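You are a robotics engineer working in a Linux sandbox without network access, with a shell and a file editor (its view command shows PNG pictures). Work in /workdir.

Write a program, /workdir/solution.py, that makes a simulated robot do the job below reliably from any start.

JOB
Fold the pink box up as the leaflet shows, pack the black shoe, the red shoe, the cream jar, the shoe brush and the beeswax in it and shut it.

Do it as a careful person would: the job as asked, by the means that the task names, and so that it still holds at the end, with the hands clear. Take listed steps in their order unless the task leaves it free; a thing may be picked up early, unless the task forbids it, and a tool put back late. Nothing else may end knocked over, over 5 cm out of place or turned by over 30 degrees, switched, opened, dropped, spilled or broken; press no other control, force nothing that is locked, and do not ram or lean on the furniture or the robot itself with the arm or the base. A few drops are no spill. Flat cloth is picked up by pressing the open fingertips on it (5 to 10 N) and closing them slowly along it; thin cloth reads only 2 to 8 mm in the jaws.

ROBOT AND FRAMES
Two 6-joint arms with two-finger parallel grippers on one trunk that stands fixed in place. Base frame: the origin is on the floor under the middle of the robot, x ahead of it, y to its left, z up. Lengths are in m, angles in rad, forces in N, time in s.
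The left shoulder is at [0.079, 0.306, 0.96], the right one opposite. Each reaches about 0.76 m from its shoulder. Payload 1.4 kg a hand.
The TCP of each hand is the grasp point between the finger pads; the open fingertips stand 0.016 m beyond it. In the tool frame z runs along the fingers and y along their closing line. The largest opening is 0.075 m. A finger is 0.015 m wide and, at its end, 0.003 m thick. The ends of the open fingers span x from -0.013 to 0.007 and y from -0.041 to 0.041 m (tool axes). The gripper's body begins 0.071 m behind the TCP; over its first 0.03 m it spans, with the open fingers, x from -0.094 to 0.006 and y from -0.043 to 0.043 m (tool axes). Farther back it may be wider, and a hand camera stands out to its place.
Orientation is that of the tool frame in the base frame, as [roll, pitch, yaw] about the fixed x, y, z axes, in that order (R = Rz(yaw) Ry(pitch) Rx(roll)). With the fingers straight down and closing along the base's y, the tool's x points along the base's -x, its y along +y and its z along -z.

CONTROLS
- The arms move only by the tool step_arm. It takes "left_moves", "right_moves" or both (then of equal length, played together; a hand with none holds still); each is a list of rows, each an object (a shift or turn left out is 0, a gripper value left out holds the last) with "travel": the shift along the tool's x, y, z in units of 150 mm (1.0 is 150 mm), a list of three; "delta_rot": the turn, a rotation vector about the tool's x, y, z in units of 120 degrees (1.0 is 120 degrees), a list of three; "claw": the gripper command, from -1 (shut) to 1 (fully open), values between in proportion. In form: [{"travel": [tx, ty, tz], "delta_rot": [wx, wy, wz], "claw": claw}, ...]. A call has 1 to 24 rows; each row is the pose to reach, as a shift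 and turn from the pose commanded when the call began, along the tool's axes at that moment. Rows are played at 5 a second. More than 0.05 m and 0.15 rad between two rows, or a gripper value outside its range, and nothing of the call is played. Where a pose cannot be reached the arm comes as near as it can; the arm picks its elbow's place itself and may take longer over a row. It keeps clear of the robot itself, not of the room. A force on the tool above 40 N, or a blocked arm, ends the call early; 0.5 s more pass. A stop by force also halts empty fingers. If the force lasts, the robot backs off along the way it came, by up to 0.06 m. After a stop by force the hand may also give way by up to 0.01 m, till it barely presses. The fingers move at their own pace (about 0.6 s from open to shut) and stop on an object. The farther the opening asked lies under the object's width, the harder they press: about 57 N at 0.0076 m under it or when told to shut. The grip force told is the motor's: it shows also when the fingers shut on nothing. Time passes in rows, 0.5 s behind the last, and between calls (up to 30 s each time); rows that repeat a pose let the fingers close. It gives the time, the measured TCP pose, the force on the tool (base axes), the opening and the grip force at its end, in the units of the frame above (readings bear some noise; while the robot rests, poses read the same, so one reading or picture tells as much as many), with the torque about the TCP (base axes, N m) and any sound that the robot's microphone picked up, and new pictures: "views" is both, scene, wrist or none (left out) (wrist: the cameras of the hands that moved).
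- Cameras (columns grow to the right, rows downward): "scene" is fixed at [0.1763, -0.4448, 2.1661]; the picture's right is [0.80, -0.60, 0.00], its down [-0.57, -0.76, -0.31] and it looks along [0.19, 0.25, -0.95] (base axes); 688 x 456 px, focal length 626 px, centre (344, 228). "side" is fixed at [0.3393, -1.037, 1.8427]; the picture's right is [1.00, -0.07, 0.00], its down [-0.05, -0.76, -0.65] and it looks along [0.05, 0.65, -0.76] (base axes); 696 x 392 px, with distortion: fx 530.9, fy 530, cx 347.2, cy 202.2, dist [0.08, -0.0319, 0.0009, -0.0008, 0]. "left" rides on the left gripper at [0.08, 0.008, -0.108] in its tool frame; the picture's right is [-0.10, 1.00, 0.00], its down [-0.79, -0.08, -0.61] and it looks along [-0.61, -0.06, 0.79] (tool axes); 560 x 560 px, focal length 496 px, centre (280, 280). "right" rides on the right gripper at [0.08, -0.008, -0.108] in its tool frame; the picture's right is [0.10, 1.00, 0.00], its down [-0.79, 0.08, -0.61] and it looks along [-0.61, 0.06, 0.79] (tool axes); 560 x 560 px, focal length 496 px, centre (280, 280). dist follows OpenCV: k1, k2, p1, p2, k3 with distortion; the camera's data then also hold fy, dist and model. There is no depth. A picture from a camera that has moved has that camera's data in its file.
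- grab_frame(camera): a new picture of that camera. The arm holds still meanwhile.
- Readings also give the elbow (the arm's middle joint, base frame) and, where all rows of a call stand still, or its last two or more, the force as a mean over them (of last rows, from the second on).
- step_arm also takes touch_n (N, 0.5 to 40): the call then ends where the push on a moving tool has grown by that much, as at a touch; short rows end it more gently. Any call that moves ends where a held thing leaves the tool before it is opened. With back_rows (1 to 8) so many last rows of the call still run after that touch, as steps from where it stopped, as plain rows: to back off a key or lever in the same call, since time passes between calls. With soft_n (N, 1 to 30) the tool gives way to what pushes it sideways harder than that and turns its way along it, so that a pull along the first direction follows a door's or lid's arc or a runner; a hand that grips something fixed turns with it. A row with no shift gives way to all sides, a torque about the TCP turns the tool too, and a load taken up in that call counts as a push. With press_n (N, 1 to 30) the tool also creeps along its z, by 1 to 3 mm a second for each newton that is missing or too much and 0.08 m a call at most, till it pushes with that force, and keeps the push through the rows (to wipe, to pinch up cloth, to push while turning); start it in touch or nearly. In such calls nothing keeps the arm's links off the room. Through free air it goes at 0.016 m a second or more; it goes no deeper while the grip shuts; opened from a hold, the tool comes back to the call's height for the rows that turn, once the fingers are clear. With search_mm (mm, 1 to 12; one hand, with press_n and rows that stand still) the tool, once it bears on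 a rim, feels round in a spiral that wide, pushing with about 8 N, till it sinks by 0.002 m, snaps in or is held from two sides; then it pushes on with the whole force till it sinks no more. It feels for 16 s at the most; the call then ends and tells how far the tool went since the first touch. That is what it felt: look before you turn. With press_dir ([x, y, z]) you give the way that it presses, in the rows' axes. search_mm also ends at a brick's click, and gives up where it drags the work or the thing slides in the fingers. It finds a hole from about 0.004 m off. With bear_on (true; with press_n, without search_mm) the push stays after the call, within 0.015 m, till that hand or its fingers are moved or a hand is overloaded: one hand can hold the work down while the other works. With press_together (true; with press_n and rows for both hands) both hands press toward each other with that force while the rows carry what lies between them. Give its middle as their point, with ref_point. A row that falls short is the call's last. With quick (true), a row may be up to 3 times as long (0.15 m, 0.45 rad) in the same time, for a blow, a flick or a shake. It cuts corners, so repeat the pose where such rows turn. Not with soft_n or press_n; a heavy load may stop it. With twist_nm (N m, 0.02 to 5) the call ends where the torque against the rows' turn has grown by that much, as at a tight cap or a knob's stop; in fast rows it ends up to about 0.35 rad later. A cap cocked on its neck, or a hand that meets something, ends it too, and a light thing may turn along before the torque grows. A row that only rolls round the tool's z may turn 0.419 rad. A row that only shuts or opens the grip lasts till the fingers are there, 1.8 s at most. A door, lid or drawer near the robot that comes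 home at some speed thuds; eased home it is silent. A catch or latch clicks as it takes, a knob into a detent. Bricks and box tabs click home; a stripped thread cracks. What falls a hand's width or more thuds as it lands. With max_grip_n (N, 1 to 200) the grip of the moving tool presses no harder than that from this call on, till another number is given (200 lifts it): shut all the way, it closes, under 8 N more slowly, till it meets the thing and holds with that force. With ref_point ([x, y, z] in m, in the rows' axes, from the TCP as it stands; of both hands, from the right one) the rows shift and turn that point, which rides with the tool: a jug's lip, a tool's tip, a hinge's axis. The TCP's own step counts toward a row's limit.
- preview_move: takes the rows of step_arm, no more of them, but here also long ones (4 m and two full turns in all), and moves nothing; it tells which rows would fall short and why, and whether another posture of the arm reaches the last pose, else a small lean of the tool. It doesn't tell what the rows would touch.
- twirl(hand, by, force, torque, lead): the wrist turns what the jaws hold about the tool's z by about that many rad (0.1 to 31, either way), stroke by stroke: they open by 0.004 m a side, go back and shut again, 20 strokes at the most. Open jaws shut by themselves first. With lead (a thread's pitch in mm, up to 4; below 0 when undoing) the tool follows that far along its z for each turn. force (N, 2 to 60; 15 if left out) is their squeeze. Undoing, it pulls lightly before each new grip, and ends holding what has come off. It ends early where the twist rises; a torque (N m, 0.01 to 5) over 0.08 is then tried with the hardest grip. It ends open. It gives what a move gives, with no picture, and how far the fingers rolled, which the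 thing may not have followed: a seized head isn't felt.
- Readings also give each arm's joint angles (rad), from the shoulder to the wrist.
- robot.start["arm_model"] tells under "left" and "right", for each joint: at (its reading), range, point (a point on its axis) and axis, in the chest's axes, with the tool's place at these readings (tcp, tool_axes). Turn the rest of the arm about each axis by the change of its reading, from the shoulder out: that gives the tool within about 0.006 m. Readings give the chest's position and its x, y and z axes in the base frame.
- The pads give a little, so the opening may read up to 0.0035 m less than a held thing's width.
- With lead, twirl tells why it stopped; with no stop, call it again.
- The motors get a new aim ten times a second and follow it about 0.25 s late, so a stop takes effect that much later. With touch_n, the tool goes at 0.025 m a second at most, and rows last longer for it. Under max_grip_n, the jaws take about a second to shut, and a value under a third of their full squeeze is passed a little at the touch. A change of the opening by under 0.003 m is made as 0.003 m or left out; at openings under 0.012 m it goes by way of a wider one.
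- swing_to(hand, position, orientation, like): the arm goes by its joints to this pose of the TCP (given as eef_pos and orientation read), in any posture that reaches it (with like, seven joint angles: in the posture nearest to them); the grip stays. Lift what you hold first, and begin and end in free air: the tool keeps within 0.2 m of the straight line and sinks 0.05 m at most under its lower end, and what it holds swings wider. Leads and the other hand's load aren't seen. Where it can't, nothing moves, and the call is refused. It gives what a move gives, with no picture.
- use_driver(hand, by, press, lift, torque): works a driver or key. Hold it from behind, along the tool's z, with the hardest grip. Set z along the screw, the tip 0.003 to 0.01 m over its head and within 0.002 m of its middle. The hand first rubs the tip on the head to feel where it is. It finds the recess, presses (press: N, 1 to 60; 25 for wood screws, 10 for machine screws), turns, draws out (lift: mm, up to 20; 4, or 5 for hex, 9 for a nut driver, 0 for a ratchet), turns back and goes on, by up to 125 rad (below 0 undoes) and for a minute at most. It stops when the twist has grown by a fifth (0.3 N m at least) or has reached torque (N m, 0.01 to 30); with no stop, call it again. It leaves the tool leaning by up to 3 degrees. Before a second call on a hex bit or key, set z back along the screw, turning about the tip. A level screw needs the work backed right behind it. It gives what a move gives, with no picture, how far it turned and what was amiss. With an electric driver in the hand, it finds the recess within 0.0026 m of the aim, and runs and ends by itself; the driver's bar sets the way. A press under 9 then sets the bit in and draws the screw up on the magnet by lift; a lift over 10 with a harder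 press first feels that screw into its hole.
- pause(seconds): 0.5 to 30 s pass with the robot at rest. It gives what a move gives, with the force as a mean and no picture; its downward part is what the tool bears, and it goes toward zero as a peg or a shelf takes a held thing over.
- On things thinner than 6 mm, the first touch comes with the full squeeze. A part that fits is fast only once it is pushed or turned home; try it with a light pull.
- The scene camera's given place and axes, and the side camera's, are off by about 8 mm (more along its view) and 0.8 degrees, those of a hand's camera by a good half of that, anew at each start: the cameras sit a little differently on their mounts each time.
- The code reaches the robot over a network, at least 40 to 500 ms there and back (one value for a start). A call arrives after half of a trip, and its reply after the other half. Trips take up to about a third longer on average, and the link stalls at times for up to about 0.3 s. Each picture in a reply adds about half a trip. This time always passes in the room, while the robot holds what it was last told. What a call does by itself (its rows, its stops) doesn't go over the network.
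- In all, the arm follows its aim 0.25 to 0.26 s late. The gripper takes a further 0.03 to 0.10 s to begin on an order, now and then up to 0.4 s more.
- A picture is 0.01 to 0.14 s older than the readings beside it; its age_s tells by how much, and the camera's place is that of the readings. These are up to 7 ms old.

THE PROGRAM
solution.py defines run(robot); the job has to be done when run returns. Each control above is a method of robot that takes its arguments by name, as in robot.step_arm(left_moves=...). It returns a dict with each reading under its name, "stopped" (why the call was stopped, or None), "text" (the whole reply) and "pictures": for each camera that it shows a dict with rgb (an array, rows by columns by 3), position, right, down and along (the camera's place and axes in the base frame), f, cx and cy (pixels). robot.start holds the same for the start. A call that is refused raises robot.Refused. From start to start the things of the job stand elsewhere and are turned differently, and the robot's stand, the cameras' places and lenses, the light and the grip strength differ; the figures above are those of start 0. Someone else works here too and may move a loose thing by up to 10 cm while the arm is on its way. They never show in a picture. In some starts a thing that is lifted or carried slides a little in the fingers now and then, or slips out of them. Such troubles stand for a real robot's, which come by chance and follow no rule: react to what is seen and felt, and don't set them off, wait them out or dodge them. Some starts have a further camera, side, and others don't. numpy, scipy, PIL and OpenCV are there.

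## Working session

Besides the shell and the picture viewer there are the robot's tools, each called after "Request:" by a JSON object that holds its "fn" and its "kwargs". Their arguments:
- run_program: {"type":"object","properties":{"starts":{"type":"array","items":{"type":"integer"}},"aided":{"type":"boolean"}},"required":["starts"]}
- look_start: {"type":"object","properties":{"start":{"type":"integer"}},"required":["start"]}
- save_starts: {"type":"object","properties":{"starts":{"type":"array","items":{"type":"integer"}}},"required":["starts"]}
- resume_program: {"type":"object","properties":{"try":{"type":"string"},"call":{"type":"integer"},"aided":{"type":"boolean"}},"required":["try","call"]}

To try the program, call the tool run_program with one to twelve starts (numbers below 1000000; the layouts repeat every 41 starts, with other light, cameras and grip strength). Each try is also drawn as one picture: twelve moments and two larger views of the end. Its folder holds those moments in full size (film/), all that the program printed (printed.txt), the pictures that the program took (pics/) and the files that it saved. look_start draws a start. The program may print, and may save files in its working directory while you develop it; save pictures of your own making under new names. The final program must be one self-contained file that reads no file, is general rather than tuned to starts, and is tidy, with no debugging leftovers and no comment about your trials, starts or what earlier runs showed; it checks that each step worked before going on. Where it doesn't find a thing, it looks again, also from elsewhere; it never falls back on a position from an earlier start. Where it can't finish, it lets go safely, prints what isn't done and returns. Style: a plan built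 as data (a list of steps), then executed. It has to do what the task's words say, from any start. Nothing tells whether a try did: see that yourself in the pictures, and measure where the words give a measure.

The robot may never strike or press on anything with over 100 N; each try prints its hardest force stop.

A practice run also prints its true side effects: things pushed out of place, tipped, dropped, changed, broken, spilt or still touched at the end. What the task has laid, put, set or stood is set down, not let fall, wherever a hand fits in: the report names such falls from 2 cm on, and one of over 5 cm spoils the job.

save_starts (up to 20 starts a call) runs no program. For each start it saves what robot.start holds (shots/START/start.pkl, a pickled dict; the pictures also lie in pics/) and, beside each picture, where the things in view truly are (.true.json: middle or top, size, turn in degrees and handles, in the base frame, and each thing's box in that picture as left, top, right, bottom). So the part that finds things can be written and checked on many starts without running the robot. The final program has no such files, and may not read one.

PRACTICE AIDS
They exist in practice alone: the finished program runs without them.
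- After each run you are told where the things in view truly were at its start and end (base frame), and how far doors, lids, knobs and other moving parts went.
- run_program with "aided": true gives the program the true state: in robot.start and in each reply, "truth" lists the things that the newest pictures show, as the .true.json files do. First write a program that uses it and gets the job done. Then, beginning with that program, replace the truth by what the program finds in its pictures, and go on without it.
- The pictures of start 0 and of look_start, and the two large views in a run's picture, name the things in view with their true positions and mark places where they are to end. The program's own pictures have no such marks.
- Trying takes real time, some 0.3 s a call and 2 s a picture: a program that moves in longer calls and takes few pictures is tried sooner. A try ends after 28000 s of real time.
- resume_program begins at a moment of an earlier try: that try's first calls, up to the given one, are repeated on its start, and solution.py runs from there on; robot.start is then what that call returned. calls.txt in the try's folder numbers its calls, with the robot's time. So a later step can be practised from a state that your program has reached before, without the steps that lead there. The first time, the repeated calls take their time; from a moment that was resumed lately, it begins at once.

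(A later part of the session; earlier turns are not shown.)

```bash
cd /workdir && for d in runs/108_start* runs/109_start*; do echo "## $d"; grep -h "('down', [0-9]*)\|pinched\|pushed\|heard" $d/log.txt | awk '/down/{last=$0; next} {if(last!=""){print last; last=""} print}' | head -7 | sed -E 's/\b(B[LR])[0-9]+ ?//g; s/ +/ /g' | cut -c1-130; done
```

```text
## runs/108_start127
 468 ('down', 13) tip [-29. 15.7] P [ 2.1 -0.2 -7.5] g42.0/1 SL90 FL90 FR90 FW88 WT98 IW38
 475 pinched tip [-0.8 11.3] P [ 0.3 -0.5 -24.3] g8.7/32 SL88 FL90 FR90 FW90 WT72 IW108
 !! 478 heard: click, click
 478 ('pushed', 15, 12.2) tip [-1.3 0.5] P [ 0.3 -0.5 -20.6] g9.2/12 SL89 FL90 FR90 FW90 WT83 IW98
## runs/108_start128
 639 ('down', 19) tip [-29.4 15.9] P [ 1.8 -0. -7. ] g42.2/2 FL90 FR90 FW88 WT98 IW38
 646 pinched tip [-1.7 7.4] P [ -1.1 -0.8 -23. ] g8.1/56 SL90 FL90 FR90 FW90 WT68 IW112
 649 ('pushed', 15, 9.9) tip [-3.6 0.5] P [ -0.5 -0.2 -19.8] g12.9/10 SL90 FL90 FR90 FW89 WT70 IW104
 651 pinched tip [-1.6 1.2] P [ -0.7 -0.4 -20.1] g8.5/51 SL90 FL90 FR90 FW90 WT70 IW110
 !! 654 heard: click, click
 654 ('pushed', 13, 10.4) tip [-1.7 0.9] P [ -0.7 -0.3 -19.9] g9.2/10 SL90 FL90 FR90 FW90 WT83 IW98
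## runs/108_start132
 454 ('down', 19) tip [-31.4 9.4] P [ 3.1 0.3 -4.3] g42.4/2 SR90 FL89 FR89 FW88 WT97 IW37
 459 pinched tip [-1. 3.6] P [ 0.4 0.4 -21.3] g8.8/24 SR90 FL90 FR90 FW90 WT74 IW107
 !! 462 heard: click, click
 462 ('pushed', 15, 19.4) tip [-1.4 8.8] P [ 0.2 0.4 -23.5] g9.1/19 SR90 FL90 FR90 FW90 WT80 IW101
## runs/108_start135
 521 ('down', 13) tip [-30.8 1. ] P [ 3.2 -0.1 -5. ] g42.2/2 SR90 FL89 FR89 FW88 WT97 IW37
 527 pinched tip [-0.7 7.5] P [ -0. 0.3 -23.1] g8.5/56 SR90 FL90 FR90 FW90 WT70 IW111
 530 ('pushed', 15, 9.8) tip [-2.6 -0.4] P [ 0.4 -0.2 -20.2] g13.9/10 SR89 FL90 FR90 FW89 WT71 IW102
 532 pinched tip [-0.4 0.2] P [ 0.2 -0. -20.4] g8.5/40 SR89 FL90 FR90 FW90 WT71 IW109
 !! 535 heard: click, click
 535 ('pushed', 13, 11.1) tip [-0.1 -0.2] P [ 0.1 -0.1 -20.3] g9.2/11 SR89 FL90 FR90 FW90 WT82 IW98
## runs/108_start137
 432 ('down', 13) tip [-27.6 14.2] P [ 1.9 -0.4 -7. ] g42.5/2 SL90 FL90 FR90 FW88 WT98 IW40
 439 pinched tip [0.4 6.4] P [ -0.8 -0.6 -22.8] g8.6/30 SL88 FL90 FR90 FW90 WT70 IW110
 !! 443 heard: click, click
 443 ('pushed', 15, 12.3) tip [-0.3 1.2] P [ -0.8 -0.8 -20.9] g9.2/12 SL89 FL90 FR90 FW90 WT82 IW99
## runs/108_start139
 377 ('down', 19) tip [-26.8 16.5] P [ 1.3 -0. -7.8] g42.6/1 FL90 FR90 FW88 WT98 IW38
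 384 pinched tip [-4.6 13.9] P [ -0.7 1. -25.5] g12.0/38 FL90 FR90 FW90 WT71 IW101
 !! 387 heard: click, click
 387 ('pushed', 15, 17.9) tip [-2.1 4.6] P [ -0.8 0.6 -21.9] g9.2/18 FL90 FR90 FW90 WT80 IW100
## runs/108_start140
 452 ('down', 13) tip [-28.9 16. ] P [ 1.3 0.3 -7.8] g41.6/1 FL90 FR90 FW88 WT98 IW38
 458 pinched tip [-4.8 14.2] P [ -1. 1.2 -26.1] g12.7/40 FL90 FR90 FW90 WT72 IW98
 461 ('pushed', 15, 14.4) tip [-6.1 8. ] P [ -0.6 0.9 -23.2] g15.4/14 FL90 FR90 FW89 WT75 IW93
 463 pinched tip [-2.9 7. ] P [ -0.9 0.7 -22.9] g8.4/50 FL90 FR90 FW90 WT72 IW109
 !! 466 heard: click, click
 466 ('pushed', 13, 22.2) tip [-2.6 6.5] P [ -0.9 0.8 -22.8] g8.9/22 FL90 FR90 FW90 WT80 IW100
## runs/108_start142
 490 ('down', 13) tip [-30.2 1.1] P [ 3.3 -0. -3.9] g42.6/2 FL89 FR89 FW88 WT98 IW39
 496 pinched tip [-2.1 -0.4] P [ -0.9 -1.2 -19.7] g8.7/37 FL90 FR90 FW90 WT72 IW108
 !! 499 heard: click, click
 499 ('pushed', 15, 20.5) tip [-2.2 8.8] P [ -1.7 -1.6 -23.8] g9.1/20 FL90 FR90 FW90 WT80 IW101
## runs/108_start143
 412 ('down', 13) tip [-28.5 15.5] P [ 1.2 0. -7.5] g42.6/1 FL90 FR90 FW88 WT98 IW38
 418 pinched tip [-1.8 13.6] P [ -1.7 0.3 -25.9] g8.6/39 FL90 FR90 FW90 WT70 IW110
 421 ('pushed', 15, 16.0) tip [-4.5 8. ] P [ -1. 0.3 -23.2] g14.1/16 FL90 FR90 FW90 WT72 IW98
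 423 pinched tip [-2.1 7.6] P [ -1.4 0.2 -23.2] g8.6/43 FL90 FR90 FW90 WT70 IW110
 426 ('pushed', 13, 9.2) tip [-4.2 -0.8] P [ -0.4 0.1 -19.3] g14.4/9 FL90 FR90 FW89 WT72 IW101
 428 pinched tip [-1.7 -0.4] P [ -0.7 0. -19.7] g8.6/27 FL90 FR90 FW90 WT70 IW110
 !! 431 heard: click, click
## runs/108_start146
 390 ('down', 13) tip [-29. 1.] P [ 3. -0.1 -5.1] g41.9/2 SR90 FL89 FR89 FW88 WT98 IW43
 398 pinched tip [-2.3 4. ] P [ 0.2 0.2 -21.8] g8.6/34 SR88 FL90 FR90 FW90 WT72 IW108
 !! 401 heard: click, click
 401 ('pushed', 15, 10.2) tip [-2.3 0.3] P [ 0.4 -0. -20. ] g9.2/10 SR88 FL90 FR90 FW90 WT82 IW98
## runs/108_start185
 542 ('down', 13) tip [-34.8 11.1] P [ 2.8 0.4 -5.6] g42.7/2 SL90 FL89 FR89 FW87 WT96 IW30
 549 pinched tip [-1.1 3.7] P [ -0.4 0.1 -22.1] g8.5/39 FL90 FR90 FW90 WT69 IW111
 553 ('pushed', 15, 13.1) tip [-3.6 4.2] P [ -0. -0.5 -22. ] g14.6/13 FL90 FR90 FW90 WT72 IW99
 555 pinched tip [-1.1 3.9] P [ -0.2 -0.3 -21.9] g8.3/60 FL90 FR90 FW90 WT69 IW111
 559 ('pushed', 13, 11.4) tip [-3.2 -0.1] P [ 0.4 -0.7 -20.3] g14.9/11 FL90 FR90 FW89 WT73 IW99
 561 pinched tip [-0.6 0.3] P [ -0. -0.6 -20.7] g8.3/61 FL90 FR90 FW90 WT71 IW109
 565 ('pushed', 16, 27.7) tip [-0.4 10.7] P [ -0.7 0.1 -24.1] g8.8/28 FL90 FR90 FW90 WT73 IW107
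## runs/108_start201
 591 ('down', 13) tip [-31.7 13.2] P [ 1.9 0.4 -6.4] g42.8/2 FL90 FR90 FW88 WT97 IW36
 599 pinched tip [-2.3 5.3] P [ -1.1 1.4 -22.3] g8.3/58 FL90 FR90 FW90 WT66 IW114
 603 ('pushed', 15, 18.2) tip [-3.8 -0.8] P [ -0.5 1.3 -19.9] g12.0/18 FL90 FR90 FW90 WT70 IW106
 605 pinched tip [-2. -0.7] P [ -0.7 1.2 -20. ] g8.5/38 FL90 FR90 FW90 WT69 IW111
 609 ('pushed', 13, 35.8) tip [-2.1 2.3] P [ -1. 1.2 -21.2] g8.5/36 FL90 FR90 FW90 WT71 IW109
 !! 613 heard: click, click
 613 ('pushed', 16, 18.1) tip [-2.6 8.4] P [ -1.4 1.4 -23.4] g9.2/18 FL90 FR90 FW90 WT80 IW101
## runs/109_start205
 430 ('down', 13) tip [-30.7 0.8] P [ 3.3 -0.3 -5.3] g42.3/1 SR92 FL89 FR90 FW88 WT98 IW39
 438 pinched tip [-1. 5.2] P [ -1. 0.3 -22.4] g8.5/40 SR90 FL90 FR90 FW90 WT70 IW110
 442 ('pushed', 15, 12.5) tip [-3.7 2.9] P [ -0.5 0.1 -21.3] g14.1/12 SR90 FL90 FR90 FW90 WT71 IW101
 444 pinched tip [-1. 0.9] P [ -0.7 0.1 -20.8] g8.5/41 SR90 FL90 FR90 FW90 WT69 IW111
 448 ('pushed', 13, 8.7) tip [-3. -0.9] P [ -0.3 0. -20. ] g14.1/9 SR90 FL90 FR90 FW89 WT71 IW102
 450 pinched tip [-0.4 -0.5] P [ -0.6 0.1 -20.3] g8.7/26 SR89 FL90 FR90 FW90 WT71 IW109
 !! 454 heard: click, click
## runs/109_start216
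 510 ('down', 13) tip [-28.3 16.2] P [ 1.9 -0.1 -7.6] g42.6/2 SL90 FL90 FR90 FW88 WT98 IW38
 518 pinched tip [-1. 15.7] P [ 0.1 -0.2 -26.4] g8.4/55 SL90 FL90 FR90 FW90 WT70 IW110
 521 ('pushed', 15, 25.2) tip [-0.3 11.6] P [ 0.1 -0.3 -24.8] g8.7/25 SL90 FL90 FR90 FW90 WT76 IW104
 !! 524 heard: click, click
 524 ('pushed', 13, 10.1) tip [-0.2 1.2] P [ 0.4 -0.3 -20.9] g9.1/10 SL90 FL90 FR90 FW90 WT82 IW98
## runs/109_start217
 450 ('down', 13) tip [-31.2 13.7] P [ 2. -0.2 -6.6] g41.9/2 SL90 FL90 FR90 FW88 WT98 IW37
 459 pinched tip [0.3 6.2] P [ -1.2 -0.5 -22.4] g8.3/48 SL90 FL90 FR90 FW90 WT70 IW111
 462 ('pushed', 15, 9.6) tip [-1.8 0.2] P [ -0.8 -0.7 -20.1] g13.9/10 SL90 FL90 FR90 FW89 WT71 IW102
 464 pinched tip [0.4 0.6] P [ -1. -0.7 -20.3] g8.6/29 SL90 FL90 FR90 FW90 WT71 IW110
 !! 467 heard: click, click
 467 ('pushed', 13, 11.5) tip [0.3 0.6] P [ -1.1 -0.6 -20.3] g9.2/12 SL90 FL90 FR90 FW91 WT82 IW98
## runs/109_start221
 392 ('down', 13) tip [-31.7 14.2] P [ 2.7 0. -6.6] g42.5/2 FL90 FR90 FW88 WT97 IW37
 400 pinched tip [-0.1 7.3] P [ 0.7 0.3 -23.4] g8.3/53 FL90 FR90 FW90 WT69 IW111
 403 ('pushed', 15, 8.7) tip [-2.9 1.2] P [ 1.3 0.2 -20.4] g13.3/9 FL90 FR90 FW89 WT70 IW104
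 405 pinched tip [-0.6 1.5] P [ 1. 0.3 -20.7] g8.6/34 FL90 FR90 FW90 WT70 IW110
 !! 408 heard: click, click
 408 ('pushed', 13, 20.4) tip [-0.7 8.7] P [ 0.8 0.4 -23.8] g9.0/20 FL90 FR90 FW90 WT80 IW100
## runs/109_start225
 409 ('down', 13) tip [-28.1 15.6] P [ 1.2 -0. -7.7] g42.5/1 SL90 FL90 FR90 FW88 WT98 IW38
 414 pinched tip [-2.1 9.3] P [ -1.3 0.3 -24.2] g8.6/44 SL90 FL90 FR90 FW90 WT71 IW109
 !! 417 heard: click, click
 417 ('pushed', 15, 17.8) tip [-1.8 7.6] P [ -1.3 0.2 -23. ] g9.0/18 SL90 FL90 FR90 FW90 WT80 IW100
## runs/109_start226
 748 ('down', 19) tip [-32.2 5. ] P [ 3.3 -0.2 -2.9] g42.6/2 SL90 FL89 FR89 FW88 WT97 IW35
 758 pinched tip [-0. 7.2] P [ -0.5 -0.3 -23.1] g8.3/60 SL90 FL90 FR90 FW90 WT69 IW111
 761 ('pushed', 15, 17.0) tip [-1.9 0.9] P [ -0.1 -0.4 -20.4] g12.3/17 SL90 FL90 FR90 FW90 WT70 IW105
 763 pinched tip [-0.2 1. ] P [ -0.2 -0.5 -20.4] g8.5/40 SL90 FL90 FR90 FW90 WT70 IW110
 766 ('pushed', 13, 9.8) tip [-2.3 0.8] P [ 0. -0.3 -20.3] g14.1/10 SL90 FL90 FR90 FW89 WT72 IW101
 768 pinched tip [0. 0.9] P [ -0.3 -0.4 -20.5] g8.4/46 SL90 FL90 FR90 FW90 WT69 IW111
 771 ('pushed', 16, 17.5) tip [-2.3 0.7] P [ 0.1 -0.5 -20.1] g13.0/18 SL90 FL90 FR90 FW89 WT70 IW104
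## runs/109_start228
 384 ('down', 13) tip [-31.7 11.7] P [ 2.8 0.3 -5.7] g42.6/2 FL90 FR90 FW88 WT98 IW36
 388 pinched tip [-1.1 2.8] P [ 0.2 0.1 -21.2] g8.4/53 FL90 FR90 FW90 WT70 IW110
 !! 391 heard: click, click
 391 ('pushed', 15, 11.2) tip [-1.3 0.7] P [ 0.1 -0.1 -20.2] g9.2/11 FL90 FR90 FW90 WT83 IW98
## runs/109_start229
 837 ('down', 13) tip [-28.6 0.5] P [ 2.5 0.5 -4.9] g42.2/2 FL89 FR89 FW88 WT98 IW42
 845 pinched tip [-1. 2.9] P [ -0.9 -0.4 -21.2] g8.4/51 FL90 FR90 FW90 WT69 IW111
 848 ('pushed', 15, 10.5) tip [-2.8 -1.2] P [ -0.5 -0.3 -19.7] g13.6/10 FL90 FR90 FW89 WT71 IW103
 850 pinched tip [-1. -1.4] P [ -0.7 -0.3 -19.7] g8.6/35 FL90 FR90 FW90 WT70 IW110
 !! 853 heard: click, click
 853 ('pushed', 13, 19.0) tip [-0.9 7.8] P [ -1.2 -0.7 -23.1] g9.0/19 FL90 FR90 FW90 WT80 IW100
## runs/109_start230
 509 ('down', 13) tip [-32. 7.8] P [ 2.7 -0.1 -4.7] g42.0/2 SL90 FL89 FR89 FW88 WT97 IW34
 517 pinched tip [-0.8 3.6] P [ -0.2 0.2 -21.6] g8.6/34 SL88 FL90 FR90 FW90 WT70 IW110
 520 ('pushed', 15, 11.6) tip [-3. 4.4] P [ 0. 0.2 -21.8] g13.6/12 SL88 FL90 FR90 FW90 WT71 IW102
 522 pinched tip [-0.7 3.6] P [ -0.3 0.2 -21.6] g8.7/28 SL88 FL90 FR90 FW90 WT71 IW109
 !! 525 heard: click, click
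 525 ('pushed', 13, 15.3) tip [-0.7 9.4] P [ -0.5 0.2 -23.6] g9.1/15 SL88 FL90 FR90 FW90 WT80 IW101
## runs/109_start231
## runs/109_start233
 393 ('down', 13) tip [-29.9 15.3] P [ 1.5 -0.3 -7.6] g42.6/1 SL90 FL90 FR90 FW88 WT98 IW37
 401 pinched tip [-3. 12.1] P [ -0.8 -0.8 -24.8] g8.4/41 SL89 FL90 FR90 FW90 WT70 IW110
 !! 404 heard: click, click
 404 ('pushed', 15, 13.3) tip [-2.6 0.7] P [ -0.1 -0.2 -20.2] g9.1/13 SL89 FL90 FR90 FW90 WT83 IW98
## runs/109_start242
 554 ('down', 13) tip [-34.8 12.1] P [ 2.8 -0.2 -6. ] g42.8/1 SL90 SR90 FL90 FR90 FW88 WT97 IW30
 562 pinched tip [-1.7 0.7] P [ -1.3 0.7 -21.3] g8.6/32 SL90 SR90 FL90 FR90 FW90 WT72 IW109
 !! 566 heard: click, click
 566 ('pushed', 15, 10.9) tip [-1.2 -1. ] P [ -1. 1.4 -20.2] g9.4/11 SL90 FL90 FR90 FW90 WT82 IW98
```

```bash
cd /workdir && grep -c "leant" runs/10[6-9]_start*/log.txt | grep -v ":0"; for f in $(grep -l leant runs/10[6-9]_start*/log.txt); do echo $f; grep "== DO\|== leg\|== aside\|leant" $f | grep -B1 leant | cut -c1-160; done; cat ck.py; ls runs/109_start231 | head -50
```

```text
runs/107_start130/log.txt:1
runs/107_start131/log.txt:3
runs/109_start231/log.txt:2
runs/107_start130/log.txt
== leg [ 489.4 -166.2   12.2] [ 350.  -150.    97.5] 19 of 19 [(array([-105.,   88.]), 30), (array([ 100., -140.]), 30)]
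  !! 66 the left forearm leant on something, up to 12 N
runs/107_start131/log.txt
== DO right back ear score 17 at [ 364.1  -13.8 -179.2] Grip r{pitch-75, sense-1, ahead50} Hold l{}
  !! 369 the right forearm leant on something, up to 13 N
  !! 370 the right forearm leant on something, up to 13 N
  !! 371 the right forearm leant on something, up to 13 N
runs/109_start231/log.txt
== DO left back ear score 16 at [415.8 -44.1 150.4] Grip r{pitch90, sense-1, ahead0} Hold l{}
  !! 356 the left forearm leant on something, up to 11 N
  !! 358 the left forearm leant on something, up to 15 N
from vdev import *
class R:
    class Refused(Exception): pass
    start=pickle.load(open('/workdir/shots/0/start.pkl','rb'))
def load(run,start,call):
    d=pickle.load(open(f'runs/{run:03d}_start{start}/ck_{call:04d}.pkl','rb')); cell=Cell(R); cell.world.__dict__.update(d['world']); cell.__dict__.update(d['extra'])
    for h,a in d['arms'].items():
        g=Pose(None); g.__dict__.update(a['goal']); cell.arms[h].__dict__.update(a,goal=g)
    return cell
def open_steps(cell):
    for title,adv,steps in PLAN[1:]:
        o=[s for s in steps if not s.done(cell)]
        if o: return o
calls.txt
ck_0057.pkl
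ck_0103.pkl
ck_0191.pkl
ck_0226.pkl
ck_0245.pkl
ck_0262.pkl
ck_0282.pkl
ck_0317.pkl
ck_0338.pkl
ck_0363.pkl
ck_0463.pkl
ck_0514.pkl
ck_0552.pkl
ck_0572.pkl
ck_0592.pkl
ck_0609.pkl
ck_0698.pkl
ck_0749.pkl
film
film.png
log.txt
pics
printed.txt
solution.py
view_0003.pkl
view_0007.pkl
view_0010.pkl
view_0014.pkl
view_0017.pkl
view_0021.pkl
view_0025.pkl
view_0028.pkl
view_0030.pkl
view_0031.pkl
view_0032.pkl
view_0035.pkl
view_0038.pkl
view_0042.pkl
view_0045.pkl
view_0048.pkl
view_0051.pkl
view_0054.pkl
view_0056.pkl
view_0057.pkl
view_0060.pkl
view_0065.pkl
view_0077.pkl
view_0082.pkl
view_0087.pkl
```

```bash
cd /workdir && grep -v "    see\|CHECKPOINT" runs/109_start205/log.txt | grep -m1 -B75 -A3 "lid has come open" | sed -E 's/\b(S[LR]|[FB][LR]|FW)(8[3-9]|9[012]) ?//g; s/\b(WT|IW)[0-9]+ ?//g; s/ +/ /g; s/np.float64//g' | cut -c1-170
```

```text
 965 home miss [ 3.4 10.8 3.8] P [ -0.4 -2. -14.6] g49.8/0 BW87 LID87 WR87 FLAP43
 968 eased miss [-0.3 2.2 3.2] P [ 0.3 -0.7 -1.7] g50.0/0 BW82 LID68 WL87 WR87 FLAP54
 lid felt ((25.533483198625724), (40.70523849359387)) mis 1.5 SL94 FL94 FR93 BL94 BW90 LID64 WL94 WR95 FLAP71 439 -132 z741 yaw145 t0
 974 ('A', 24, '1.4 3.5') miss [-3.3 1.3 -0.8] P [ 0.7 0.4 -4. ] g50.0/0 BW76 LID62 FLAP54
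 974 B tip [53. 49.8] P [0. 0.3 0.2] g60.0/0 BW76 LID62 FLAP54
 978 ('A', 24, '0.6 4.5') miss [-3.4 1.6 -1.4] P [ 0.9 0.2 -4.5] g50.0/0 BW76 LID62 FLAP56
 978 B tip [ 4.3 55.1] P [-0.5 0.1 0.1] g60.0/0 BW76 LID62 FLAP56
 979 ('A', 24, '4.0 6.2') miss [-4.8 0.5 -0.7] P [ 2.3 2.2 -7.9] g50.0/0 BW74 LID62 FLAP65
 979 B tip [-3. 55.9] P [-2.6 -0.4 -0.7] g59.7/0 BW74 LID62 FLAP65
 980 ('A', 24, '4.6 8.0') miss [-4.7 0.1 -0.9] P [ 2.3 2.3 -9.8] g50.0/0 BW74 LID62 FLAP66
 980 B tip [-3.3 55.6] P [-2.7 -0.6 -0.7] g59.8/0 BW74 LID62 FLAP66
 981 ('A', 24, '5.0 10.1') miss [-4.9 0.3 -0.9] P [ 2.6 2.7 -11.9] g50.0/0 BW73 LID62 FLAP66
 981 B tip [-3.5 55.6] P [-2.6 -0.4 -0.6] g59.8/0 BW73 LID62 FLAP66
 982 ('A', 24, '5.6 12.3') miss [-4.9 0.3 -1. ] P [ 3. 3.2 -14.2] g50.0/0 BW73 LID62 FLAP66
 982 B tip [-3.6 55.6] P [-2.6 -0.3 -0.6] g59.8/0 BW73 LID62 FLAP66
 983 ('A', 24, '5.9 14.9') miss [-4.9 0.5 -1.2] P [ 3.7 4. -16.7] g50.0/0 BW73 LID62 FLAP66
 983 B tip [-4. 55.5] P [-2.6 -0.5 -0.5] g59.7/0 BW73 LID62 FLAP66
 984 ('A', 23, '8.4 18.1') miss [-5.2 0.1 -0.7] P [ 4.6 5.1 -20.9] g50.0/0 BW73 LID62 FLAP75
 984 B tip [-6.3 51.8] P [-3.7 -0.4 -0.6] g59.7/0 BW73 LID62 FLAP75
 985 ('A', 23, '7.9 20.4') miss [-6. 0.3 -1.6] P [ 4.6 5.4 -22.7] g50.0/0 BW73 LID62 FLAP76
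 985 B tip [-6.5 51.9] P [-3.6 -0.5 -0.7] g59.7/0 BW73 LID62 FLAP76
 986 ('A', 23, '7.8 20.4') miss [-6. 0.4 -1.6] P [ 4.6 5.3 -22.6] g50.0/0 BW73 LID62 FLAP76
 986 B tip [-6.6 51.8] P [-3.6 -0.5 -0.6] g59.7/0 BW73 LID62 FLAP76
 987 ('A', 23, '7.7 20.4') miss [-6. 0.5 -1.5] P [ 4.5 5.2 -22.6] g50.0/0 BW73 LID62 FLAP77
 987 B tip [-6.7 51.8] P [-3.6 -0.5 -0.6] g59.7/0 BW73 LID62 FLAP77
 988 ('A', 23, '7.7 20.4') miss [-6. 0.6 -1.5] P [ 4.5 5.2 -22.6] g50.0/0 BW72 LID62 FLAP77
 988 B tip [-6.8 51.8] P [-3.6 -0.5 -0.6] g59.7/0 BW72 LID62 FLAP77
 989 ('A', 21, '8.7 20.7') miss [-6.6 0.1 -1.4] P [ 5. 5.7 -23.6] g50.0/0 BW72 LID62 FLAP86
 989 B tip [-10.1 47.7] P [-3.8 0.2 -0.1] g59.5/0 BW72 LID62 FLAP86
 990 ('A', 21, '8.7 20.7') miss [-6.6 0.3 -1.3] P [ 5. 5.7 -23.6] g50.0/0 BW72 LID62 FLAP87
 990 B tip [-10.2 47.8] P [-3.8 0.2 -0.1] g59.7/0 BW72 LID62 FLAP87
 991 ('A', 21, '8.6 20.7') miss [-6.5 0.4 -1.3] P [ 5. 5.6 -23.6] g50.0/0 BW72 LID62 FLAP87
 991 B tip [-10.3 47.7] P [-3.8 0.2 -0.1] g59.7/0 BW72 LID62 FLAP87
 992 ('A', 21, '8.6 20.7') miss [-6.6 0.6 -1.2] P [ 5. 5.6 -23.6] g50.0/0 BW72 LID62 FLAP88
 992 B tip [-10.5 47.7] P [-3.8 0.3 -0. ] g59.7/0 BW72 LID62 FLAP88
 993 ('A', 21, '8.5 20.7') miss [-6.4 1. -1. ] P [ 4.9 5.5 -23.5] g50.0/0 BW72 LID62 FLAP88
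 993 B tip [-10.5 47.6] P [-3.8 0.3 -0. ] g59.7/0 BW72 LID62 FLAP88
 994 ('A', 17, '10.2 20.7') miss [-7.2 0.8 -0.4] P [ 5.7 6.3 -24.9] g50.0/0 BW72 LID62 FLAP97
 994 B tip [-13.4 42.5] P [-3.8 -0.2 -0.4] g59.7/0 BW72 LID62 FLAP97
 995 ('A', 17, '10.2 20.7') miss [-7.2 1. -0.3] P [ 5.7 6.2 -24.8] g50.0/0 BW72 LID62 FLAP98
 995 B tip [-13.4 42.8] P [-3.8 -0.1 -0.4] g59.7/0 BW72 LID62 FLAP98
 996 ('A', 17, '10.3 20.7') miss [-7.1 1.1 -0.1] P [ 5.7 6.2 -24.9] g50.0/0 BW72 LID62 FLAP99
 996 B tip [-13.4 42.7] P [-3.8 -0.3 -0.4] g59.7/0 BW72 LID62 FLAP99
 997 ('A', 17, '10.1 20.7') miss [-7. 1.3 -0.1] P [ 5.7 6.1 -24.8] g50.0/0 BW72 LID62 FLAP99
 997 B tip [-13.5 42.6] P [-3.8 -0.2 -0.4] g59.7/0 BW72 LID62 FLAP99
 998 ('A', 17, '10.2 20.7') miss [-6.7 1.4 0.1] P [ 5.7 6.1 -24.8] g50.0/0 BW72 LID62 FLAP100
 998 B tip [-13.5 42.5] P [-3.7 -0.2 -0.4] g59.7/0 BW72 LID62 FLAP100
 999 ('out', False) miss [-2.8 6.9 -0.3] P [ 2.8 2.9 -19.5] g50.0/0 BR96 BW78 LID63 FLAP68
 lid felt ((23.122873800429794), (37.53917656279784)) mis 1.5 SL94 FL94 FR93 BL94 BW90 LID67 WL94 WR95 FLAP71 443 -125 z741 yaw144 t0
 1004 ('A', 24, '-2.7 3.5') miss [-8. -1.8 -5.4] P [ 0.6 0.4 -2.9] g50.0/0 BW67 LID62 FLAP68
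 1004 B tip [52.3 51.2] P [-0.1 0.1 -0.1] g60.0/0 BW67 LID62 FLAP68
 1005 ('A', 24, '-2.9 2.3') miss [-8.2 -2. -5.4] P [ 0.6 0.3 -1.9] g50.0/0 BW67 LID62 FLAP68
 1005 B tip [52.7 50.5] P [-0. 0.1 0. ] g60.0/0 BW67 LID62 FLAP68
 1006 ('A', 24, '0.8 1.0') miss [-6.1 -1.6 -3. ] P [ 1.3 0.8 -2. ] g50.0/0 BW66 LID60 FLAP68
 1006 B tip [52.6 50.5] P [-0. 0.1 0. ] g60.0/0 BW66 LID60 FLAP68
 1008 ('A', 24, '0.8 1.7') miss [-6.4 -1.3 -3.1] P [ 1.5 1. -2.6] g50.0/0 BW66 LID59 FLAP68
 1008 B tip [ 1.2 53.8] P [0.3 0.3 0.5] g60.0/0 BW66 LID59 FLAP68
 1009 ('A', 24, '-2.6 3.5') miss [-6.1 1.3 -3.8] P [ 1.3 1. -2.4] g50.0/0 BW67 LID61 FLAP68
 1009 B tip [-14.9 55.4] P [-0.5 0. -0. ] g59.8/0 BW67 LID61 FLAP68
 1010 ('A', 23, '-0.8 4.1') miss [-6.4 0.9 -3.3] P [ 2.1 1.7 -3.9] g50.0/0 BW66 LID60 FLAP72
 1010 B tip [-19.1 56.4] P [-2. -0.9 -1.2] g59.8/0 BW66 LID60 FLAP72
 1011 ('A', 21, '1.7 4.4') miss [-6.6 0.6 -2.3] P [ 2.9 2.6 -5.5] g50.0/0 BW66 LID60 FLAP73
 1011 B tip [-20. 54.] P [-2.9 -0.9 -1.4] g59.8/0 BW66 LID60 FLAP73
 1012 ('A', 17, '6.8 5.2') miss [-7.2 -0.3 -0.5] P [ 4.5 4.1 -9.1] g50.0/0 BW66 LID60 FLAP74
 1012 B tip [-19.7 52.4] P [-3.7 -1.6 -2.5] g59.8/0 BW66 LID60 FLAP74
 1013 ('A', 17, '5.8 8.2') miss [-8.5 -1.4 -2.1] P [ 4.1 3.9 -11.7] g50.0/0 BW62 LID64 FLAP70
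 1013 B tip [-19.6 52.2] P [-3.8 -1.6 -2.5] g59.8/0 BW62 LID64 FLAP70
 1014 ('A', 17, '6.8 10.8') miss [-8.8 -1.9 -2.3] P [ 4.1 4.1 -14.5] g50.0/0 BW61 LID65 FLAP69
 1014 B tip [-19.5 52. ] P [-3.8 -1.6 -2.4] g59.8/0 BW61 LID65 FLAP69
 1015 ('A', 17, '7.4 13.8') miss [-8.8 -1.9 -2.6] P [ 4.5 4.8 -17.4] g50.0/0 BW61 LID66 FLAP69
 1015 B tip [-19.3 51.8] P [-3.8 -1.6 -2.4] g59.8/0 BW61 LID66 FLAP69
 1016 ('A', 17, '7.4 16.8') miss [-8.7 -1.9 -3. ] P [ 4.6 5.2 -19.9] g50.0/0 BW61 LID66 FLAP69
 1016 B tip [-19.1 50.9] P [-3.7 -1.4 -2.2] g60.0/0 BW61 LID66 FLAP69
 1017 ('out', False) miss [-8.1 -0.6 -4.2] P [ 3.6 4.1 -17.8] g50.0/0 BL94 BR96 BW62 LID66 FLAP67
 lid covers 0.78
Setback: the lid has come open again
 survey [ 452.1 -115.4 143.2] SL94 FL94 FR93 BL94 BW52 LID53 WL94 WR95 FLAP86 | 449 -119 z741 yaw143 t0 missing [] cre[3 2] bee[4 3] red[ 3 -1] bla[2 1] sho[0 0]
== station [ 410. -120. 142.5] 0.72
== leg [ 452.1 -115.4 143.2] [ 410. -120. 142.5] 4 of 4 right
```

```bash
cd /workdir && grep -v "CHECKPOINT" runs/109_start205/log.txt | awk '/STAGE 9/{f=1} f' | head -75 | sed -E 's/\b(S[LR]|[FB][LR]|FW)(8[3-9]|9[012]) ?//g; s/\b(WT|IW)[0-9]+ ?//g; s/ +/ /g; s/np.float64//g' | cut -c1-170; ls runs/109_start205/view_09*
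```

```text
== STAGE 9 shut the lid
== station [ 430. -150. 142.5] 0.42
== leg [431.3 -18.9 58.6] [ 430.1 -142.3 137.6] 17 of 18 right
 see 861 right 1.00
 check ['right'] True [5.1 0.1]
 866 hold miss [ 0.3 0.8 -2.3] P [-0.4 0.2 0.8] g8.5/56 BW31
 see 872 scene 0.66
 see 872 scene 0.66
 survey [ 428.7 -141.4 137.4] SL94 FL94 FR93 BL95 BW25 LID13 WL94 WR95 FLAP71 | 426 -145 z741 yaw137 t0 WL87 WR87 FLAP68 missing [] cre[3 5] bee[5 5] red[2 0] bla[3 4] sh
== leg [ 428.7 -141.4 137.4] [ 430. -150. 142.5] 3 of 3 right
 see 876 right 0.93
 check ['right'] True [2.5 0. ]
 880 hold miss [ 0.3 -1.1 -1.4] P [0.1 0.1 0.3] g8.7/57 BW32 WL87
 see 886 scene 0.64
 see 886 scene 0.64
 survey [ 427.5 -150.4 142. ] SL94 FL94 FR93 BL95 BW26 LID13 WL94 WR95 FLAP71 | 425 -154 z741 yaw142 t0 BW32 WL87 WR87 FLAP68 missing [] cre[3 5] bee[4 5] red[ 2 -1] bla[
== DO lid score 18 at [ 427.5 -150.4 142. ] Sweep r{} FrontPinch l{} Sweep r{} Sweep r{} Shoehorn l{sense-1, along0, pitch-30}
 see 892 left 0.83
 check ['left', 'right'] True [1.4 0.3]
 895 hold miss [3.1 0.6 1. ] P [-0.1 -0.3 -0.2] g8.7/57 WL87 FLAP68
 see 897 right 0.19
 see 899 left 0.67
 check ['right', 'left'] True [0.6 0.3]
 905 hooked miss [ 0.4 0.3 -1.7] P [ 0.2 0.4 -4.4] g50.0/0 BW91 LID8 WR87 FLAP67
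 909 36 miss [-2.2 -1.8 -1.2] P [-0.3 -0.4 -2. ] g50.0/0 BW91 LID53 WL87 WR87 FLAP67
 910 29 miss [-4.7 -2.7 -3.9] P [ 1. 1.3 -4.8] g50.0/0 BW91 LID54 WR87 FLAP67
 see 914 left 0.00
 see 914 left 0.18
 lid felt ((28.275418161737655), (47.419458740887094)) mis 1.5 SL94 FL94 FR93 BL94 BW90 LID62 WL94 WR95 FLAP71 433 -146 z741 yaw142 t0
 915 ('A', 24, '3.4 3.5') miss [-2.5 0.5 0.7] P [ 1.4 1.4 -5.3] g50.0/0 BW91 LID55 FLAP67
 915 B tip [53.8 50.1] P [0.1 0.3 0. ] g60.0/0 BW91 LID55 FLAP67
 916 ('A', 24, '2.2 5.0') miss [-2.6 0.9 -0.2] P [ 1. 0.9 -5.7] g50.0/0 BW91 LID56 FLAP67
 916 B tip [53.4 49.9] P [0.2 0.4 0.1] g60.0/0 BW91 LID56 FLAP67
 917 ('A', 24, '2.2 6.0') miss [-2.7 0.9 -0.4] P [ 1.3 1.3 -6.6] g50.0/0 BW91 LID56 FLAP67
 917 B tip [53.4 49.8] P [0.2 0.5 0.2] g60.0/0 BW91 LID56 FLAP67
 918 ('A', 24, '1.9 7.0') miss [-2.8 1.3 -0.6] P [ 1.3 1.4 -7.3] g50.0/0 BW91 LID57 FLAP67
 918 B tip [53.3 49.8] P [0.2 0.5 0.2] g60.0/0 BW91 LID57 FLAP67
 919 ('A', 24, '0.7 7.8') miss [-2.7 1.7 -1.4] P [ 0.9 1.1 -7.1] g50.0/0 BW91 LID58 FLAP67
 919 B tip [53.3 49.7] P [0.2 0.5 0.2] g60.0/0 BW91 LID58 FLAP67
 920 ('A', 24, '-0.8 8.5') miss [-2.4 2.5 -2. ] P [ 0.3 0.7 -6.6] g50.0/0 BW91 LID60 FLAP70
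 920 B tip [ 7.3 54.9] P [-0.6 0.1 0.1] g59.8/0 BW91 LID60 FLAP70
 921 ('A', 24, '-0.1 10.0') miss [-2.5 2.3 -2. ] P [ 0.8 1.3 -8.4] g50.0/0 BW91 LID59 FLAP82
 921 B tip [ 1.6 52.4] P [-2.8 0.4 0.2] g59.7/0 BW91 LID59 FLAP82
 922 ('A', 23, '1.1 10.6') miss [-2.7 2.1 -1.4] P [ 1.2 1.8 -9.7] g50.0/0 BW91 LID59 FLAP100
 922 B tip [-7.7 49. ] P [-3.1 1.2 1. ] g59.7/0 BW91 LID59 FLAP100
 923 ('A', 21, '3.6 11.4') miss [-3.1 1.7 -0.2] P [ 2.3 2.8 -12.1] g50.0/0 BW91 LID60 FLAP110
 923 B tip [-13. 47.6] P [-3.5 0.8 0.7] g59.7/0 BW91 LID60 FLAP110
 924 ('A', 21, '4.0 13.0') miss [-3.1 1.7 -0.2] P [ 2.7 3.3 -13.8] g50.0/0 BW91 LID60 FLAP110
 924 B tip [-13.2 47.6] P [-3.5 0.8 0.7] g59.7/0 BW91 LID60 FLAP110
 925 ('A', 21, '3.6 14.8') miss [-2.9 1.5 -0.8] P [ 2.6 3.5 -15.1] g50.0/0 BW91 LID60 FLAP111
 925 B tip [-13.2 47.5] P [-3.4 0.8 0.7] g59.7/0 BW91 LID60 FLAP111
 926 ('A', 21, '4.0 16.4') miss [-3. 1.5 -0.8] P [ 3. 4.1 -16.8] g50.0/0 BW91 LID60 FLAP111
 926 B tip [-13.3 47.4] P [-3.4 0.9 0.8] g59.7/0 BW91 LID60 FLAP111
 927 ('A', 21, '4.4 18.2') miss [-3.2 1.6 -0.8] P [ 3.3 4.5 -18.6] g50.0/0 BW91 LID60 FLAP111
 927 B tip [-13.3 47.3] P [-3.4 0.7 0.7] g59.7/0 BW91 LID60 FLAP111
 928 ('A', 17, '4.2 20.2') miss [-3.2 1.9 -1.1] P [ 3.5 4.7 -20.2] g50.0/0 BW91 LID66 FLAP107
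 928 B tip [-8.5 35.6] P [-3.6 1.4 1.6] g59.5/0 BW91 LID66 FLAP107
 929 ('A', 17, '4.1 20.7') miss [-3.7 1.8 -1.5] P [ 3.8 5. -20.9] g50.0/0 BW91 LID66 FLAP107
 929 B tip [-8.3 35.5] P [-3.6 1.2 1.6] g59.5/0 BW91 LID66 FLAP107
 930 ('A', 17, '4.2 20.7') miss [-3.5 1.8 -1.3] P [ 3.7 4.9 -20.9] g50.0/0 BW91 LID66 FLAP107
 930 B tip [-8.3 35.5] P [-3.6 1.2 1.6] g59.5/0 BW91 LID66 FLAP107
 931 ('A', 17, '4.2 20.7') miss [-3.5 1.8 -1.3] P [ 3.7 4.9 -20.9] g50.0/0 BW91 LID66 FLAP107
 931 B tip [-8.3 35.4] P [-3.6 1.2 1.6] g59.5/0 BW91 LID66 FLAP107
 932 ('A', 17, '4.2 20.7') miss [-3.5 1.9 -1.3] P [ 3.7 4.9 -20.8] g50.0/0 BW91 LID66 FLAP107
 932 B tip [-8.3 35.3] P [-3.6 1.3 1.6] g59.5/0 BW91 LID66 FLAP107
 933 ('out', False) miss [-3.4 5.1 -8.9] P [ -0.7 0.4 -11.9] g50.0/0 BW87 LID84 WR87 FLAP58
 see 937 left 0.00
 see 937 left 0.19
 lid felt ((22.271846459678464), (44.24675524147389)) mis 1.5 SL94 FL94 FR93 BL94 BW90 LID68 WL94 WR95 FLAP71 435 -140 z741 yaw143 t0
 938 ('A', 24, '-0.7 3.5') miss [-3.7 2.3 -1.7] P [ 0.3 -0.2 -2.8] g50.0/0 BW82 LID67 FLAP55
 938 B tip [52.4 49.9] P [0.2 0.1 0.1] g60.0/0 BW82 LID67 FLAP55
 943 ('A', 24, '-0.4 3.5') miss [-3.3 1.2 -1.9] P [ 0.5 0. -3.1] g50.0/0 BW82 LID66 FLAP65
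 943 B tip [ 8.1 53.8] P [-1. 0.2 0.5] g59.8/0 BW82 LID66 FLAP65
 944 ('A', 24, '1.4 5.0') miss [-4.8 2.4 -1.1] P [ 2.1 1.6 -5.7] g50.0/0 BW81 LID65 FLAP80
 944 B tip [-0.6 52.4] P [-2.4 0.8 0.6] g59.7/0 BW81 LID65 FLAP80
runs/109_start205/view_0914.pkl
runs/109_start205/view_0937.pkl
runs/109_start205/view_0973.pkl
```

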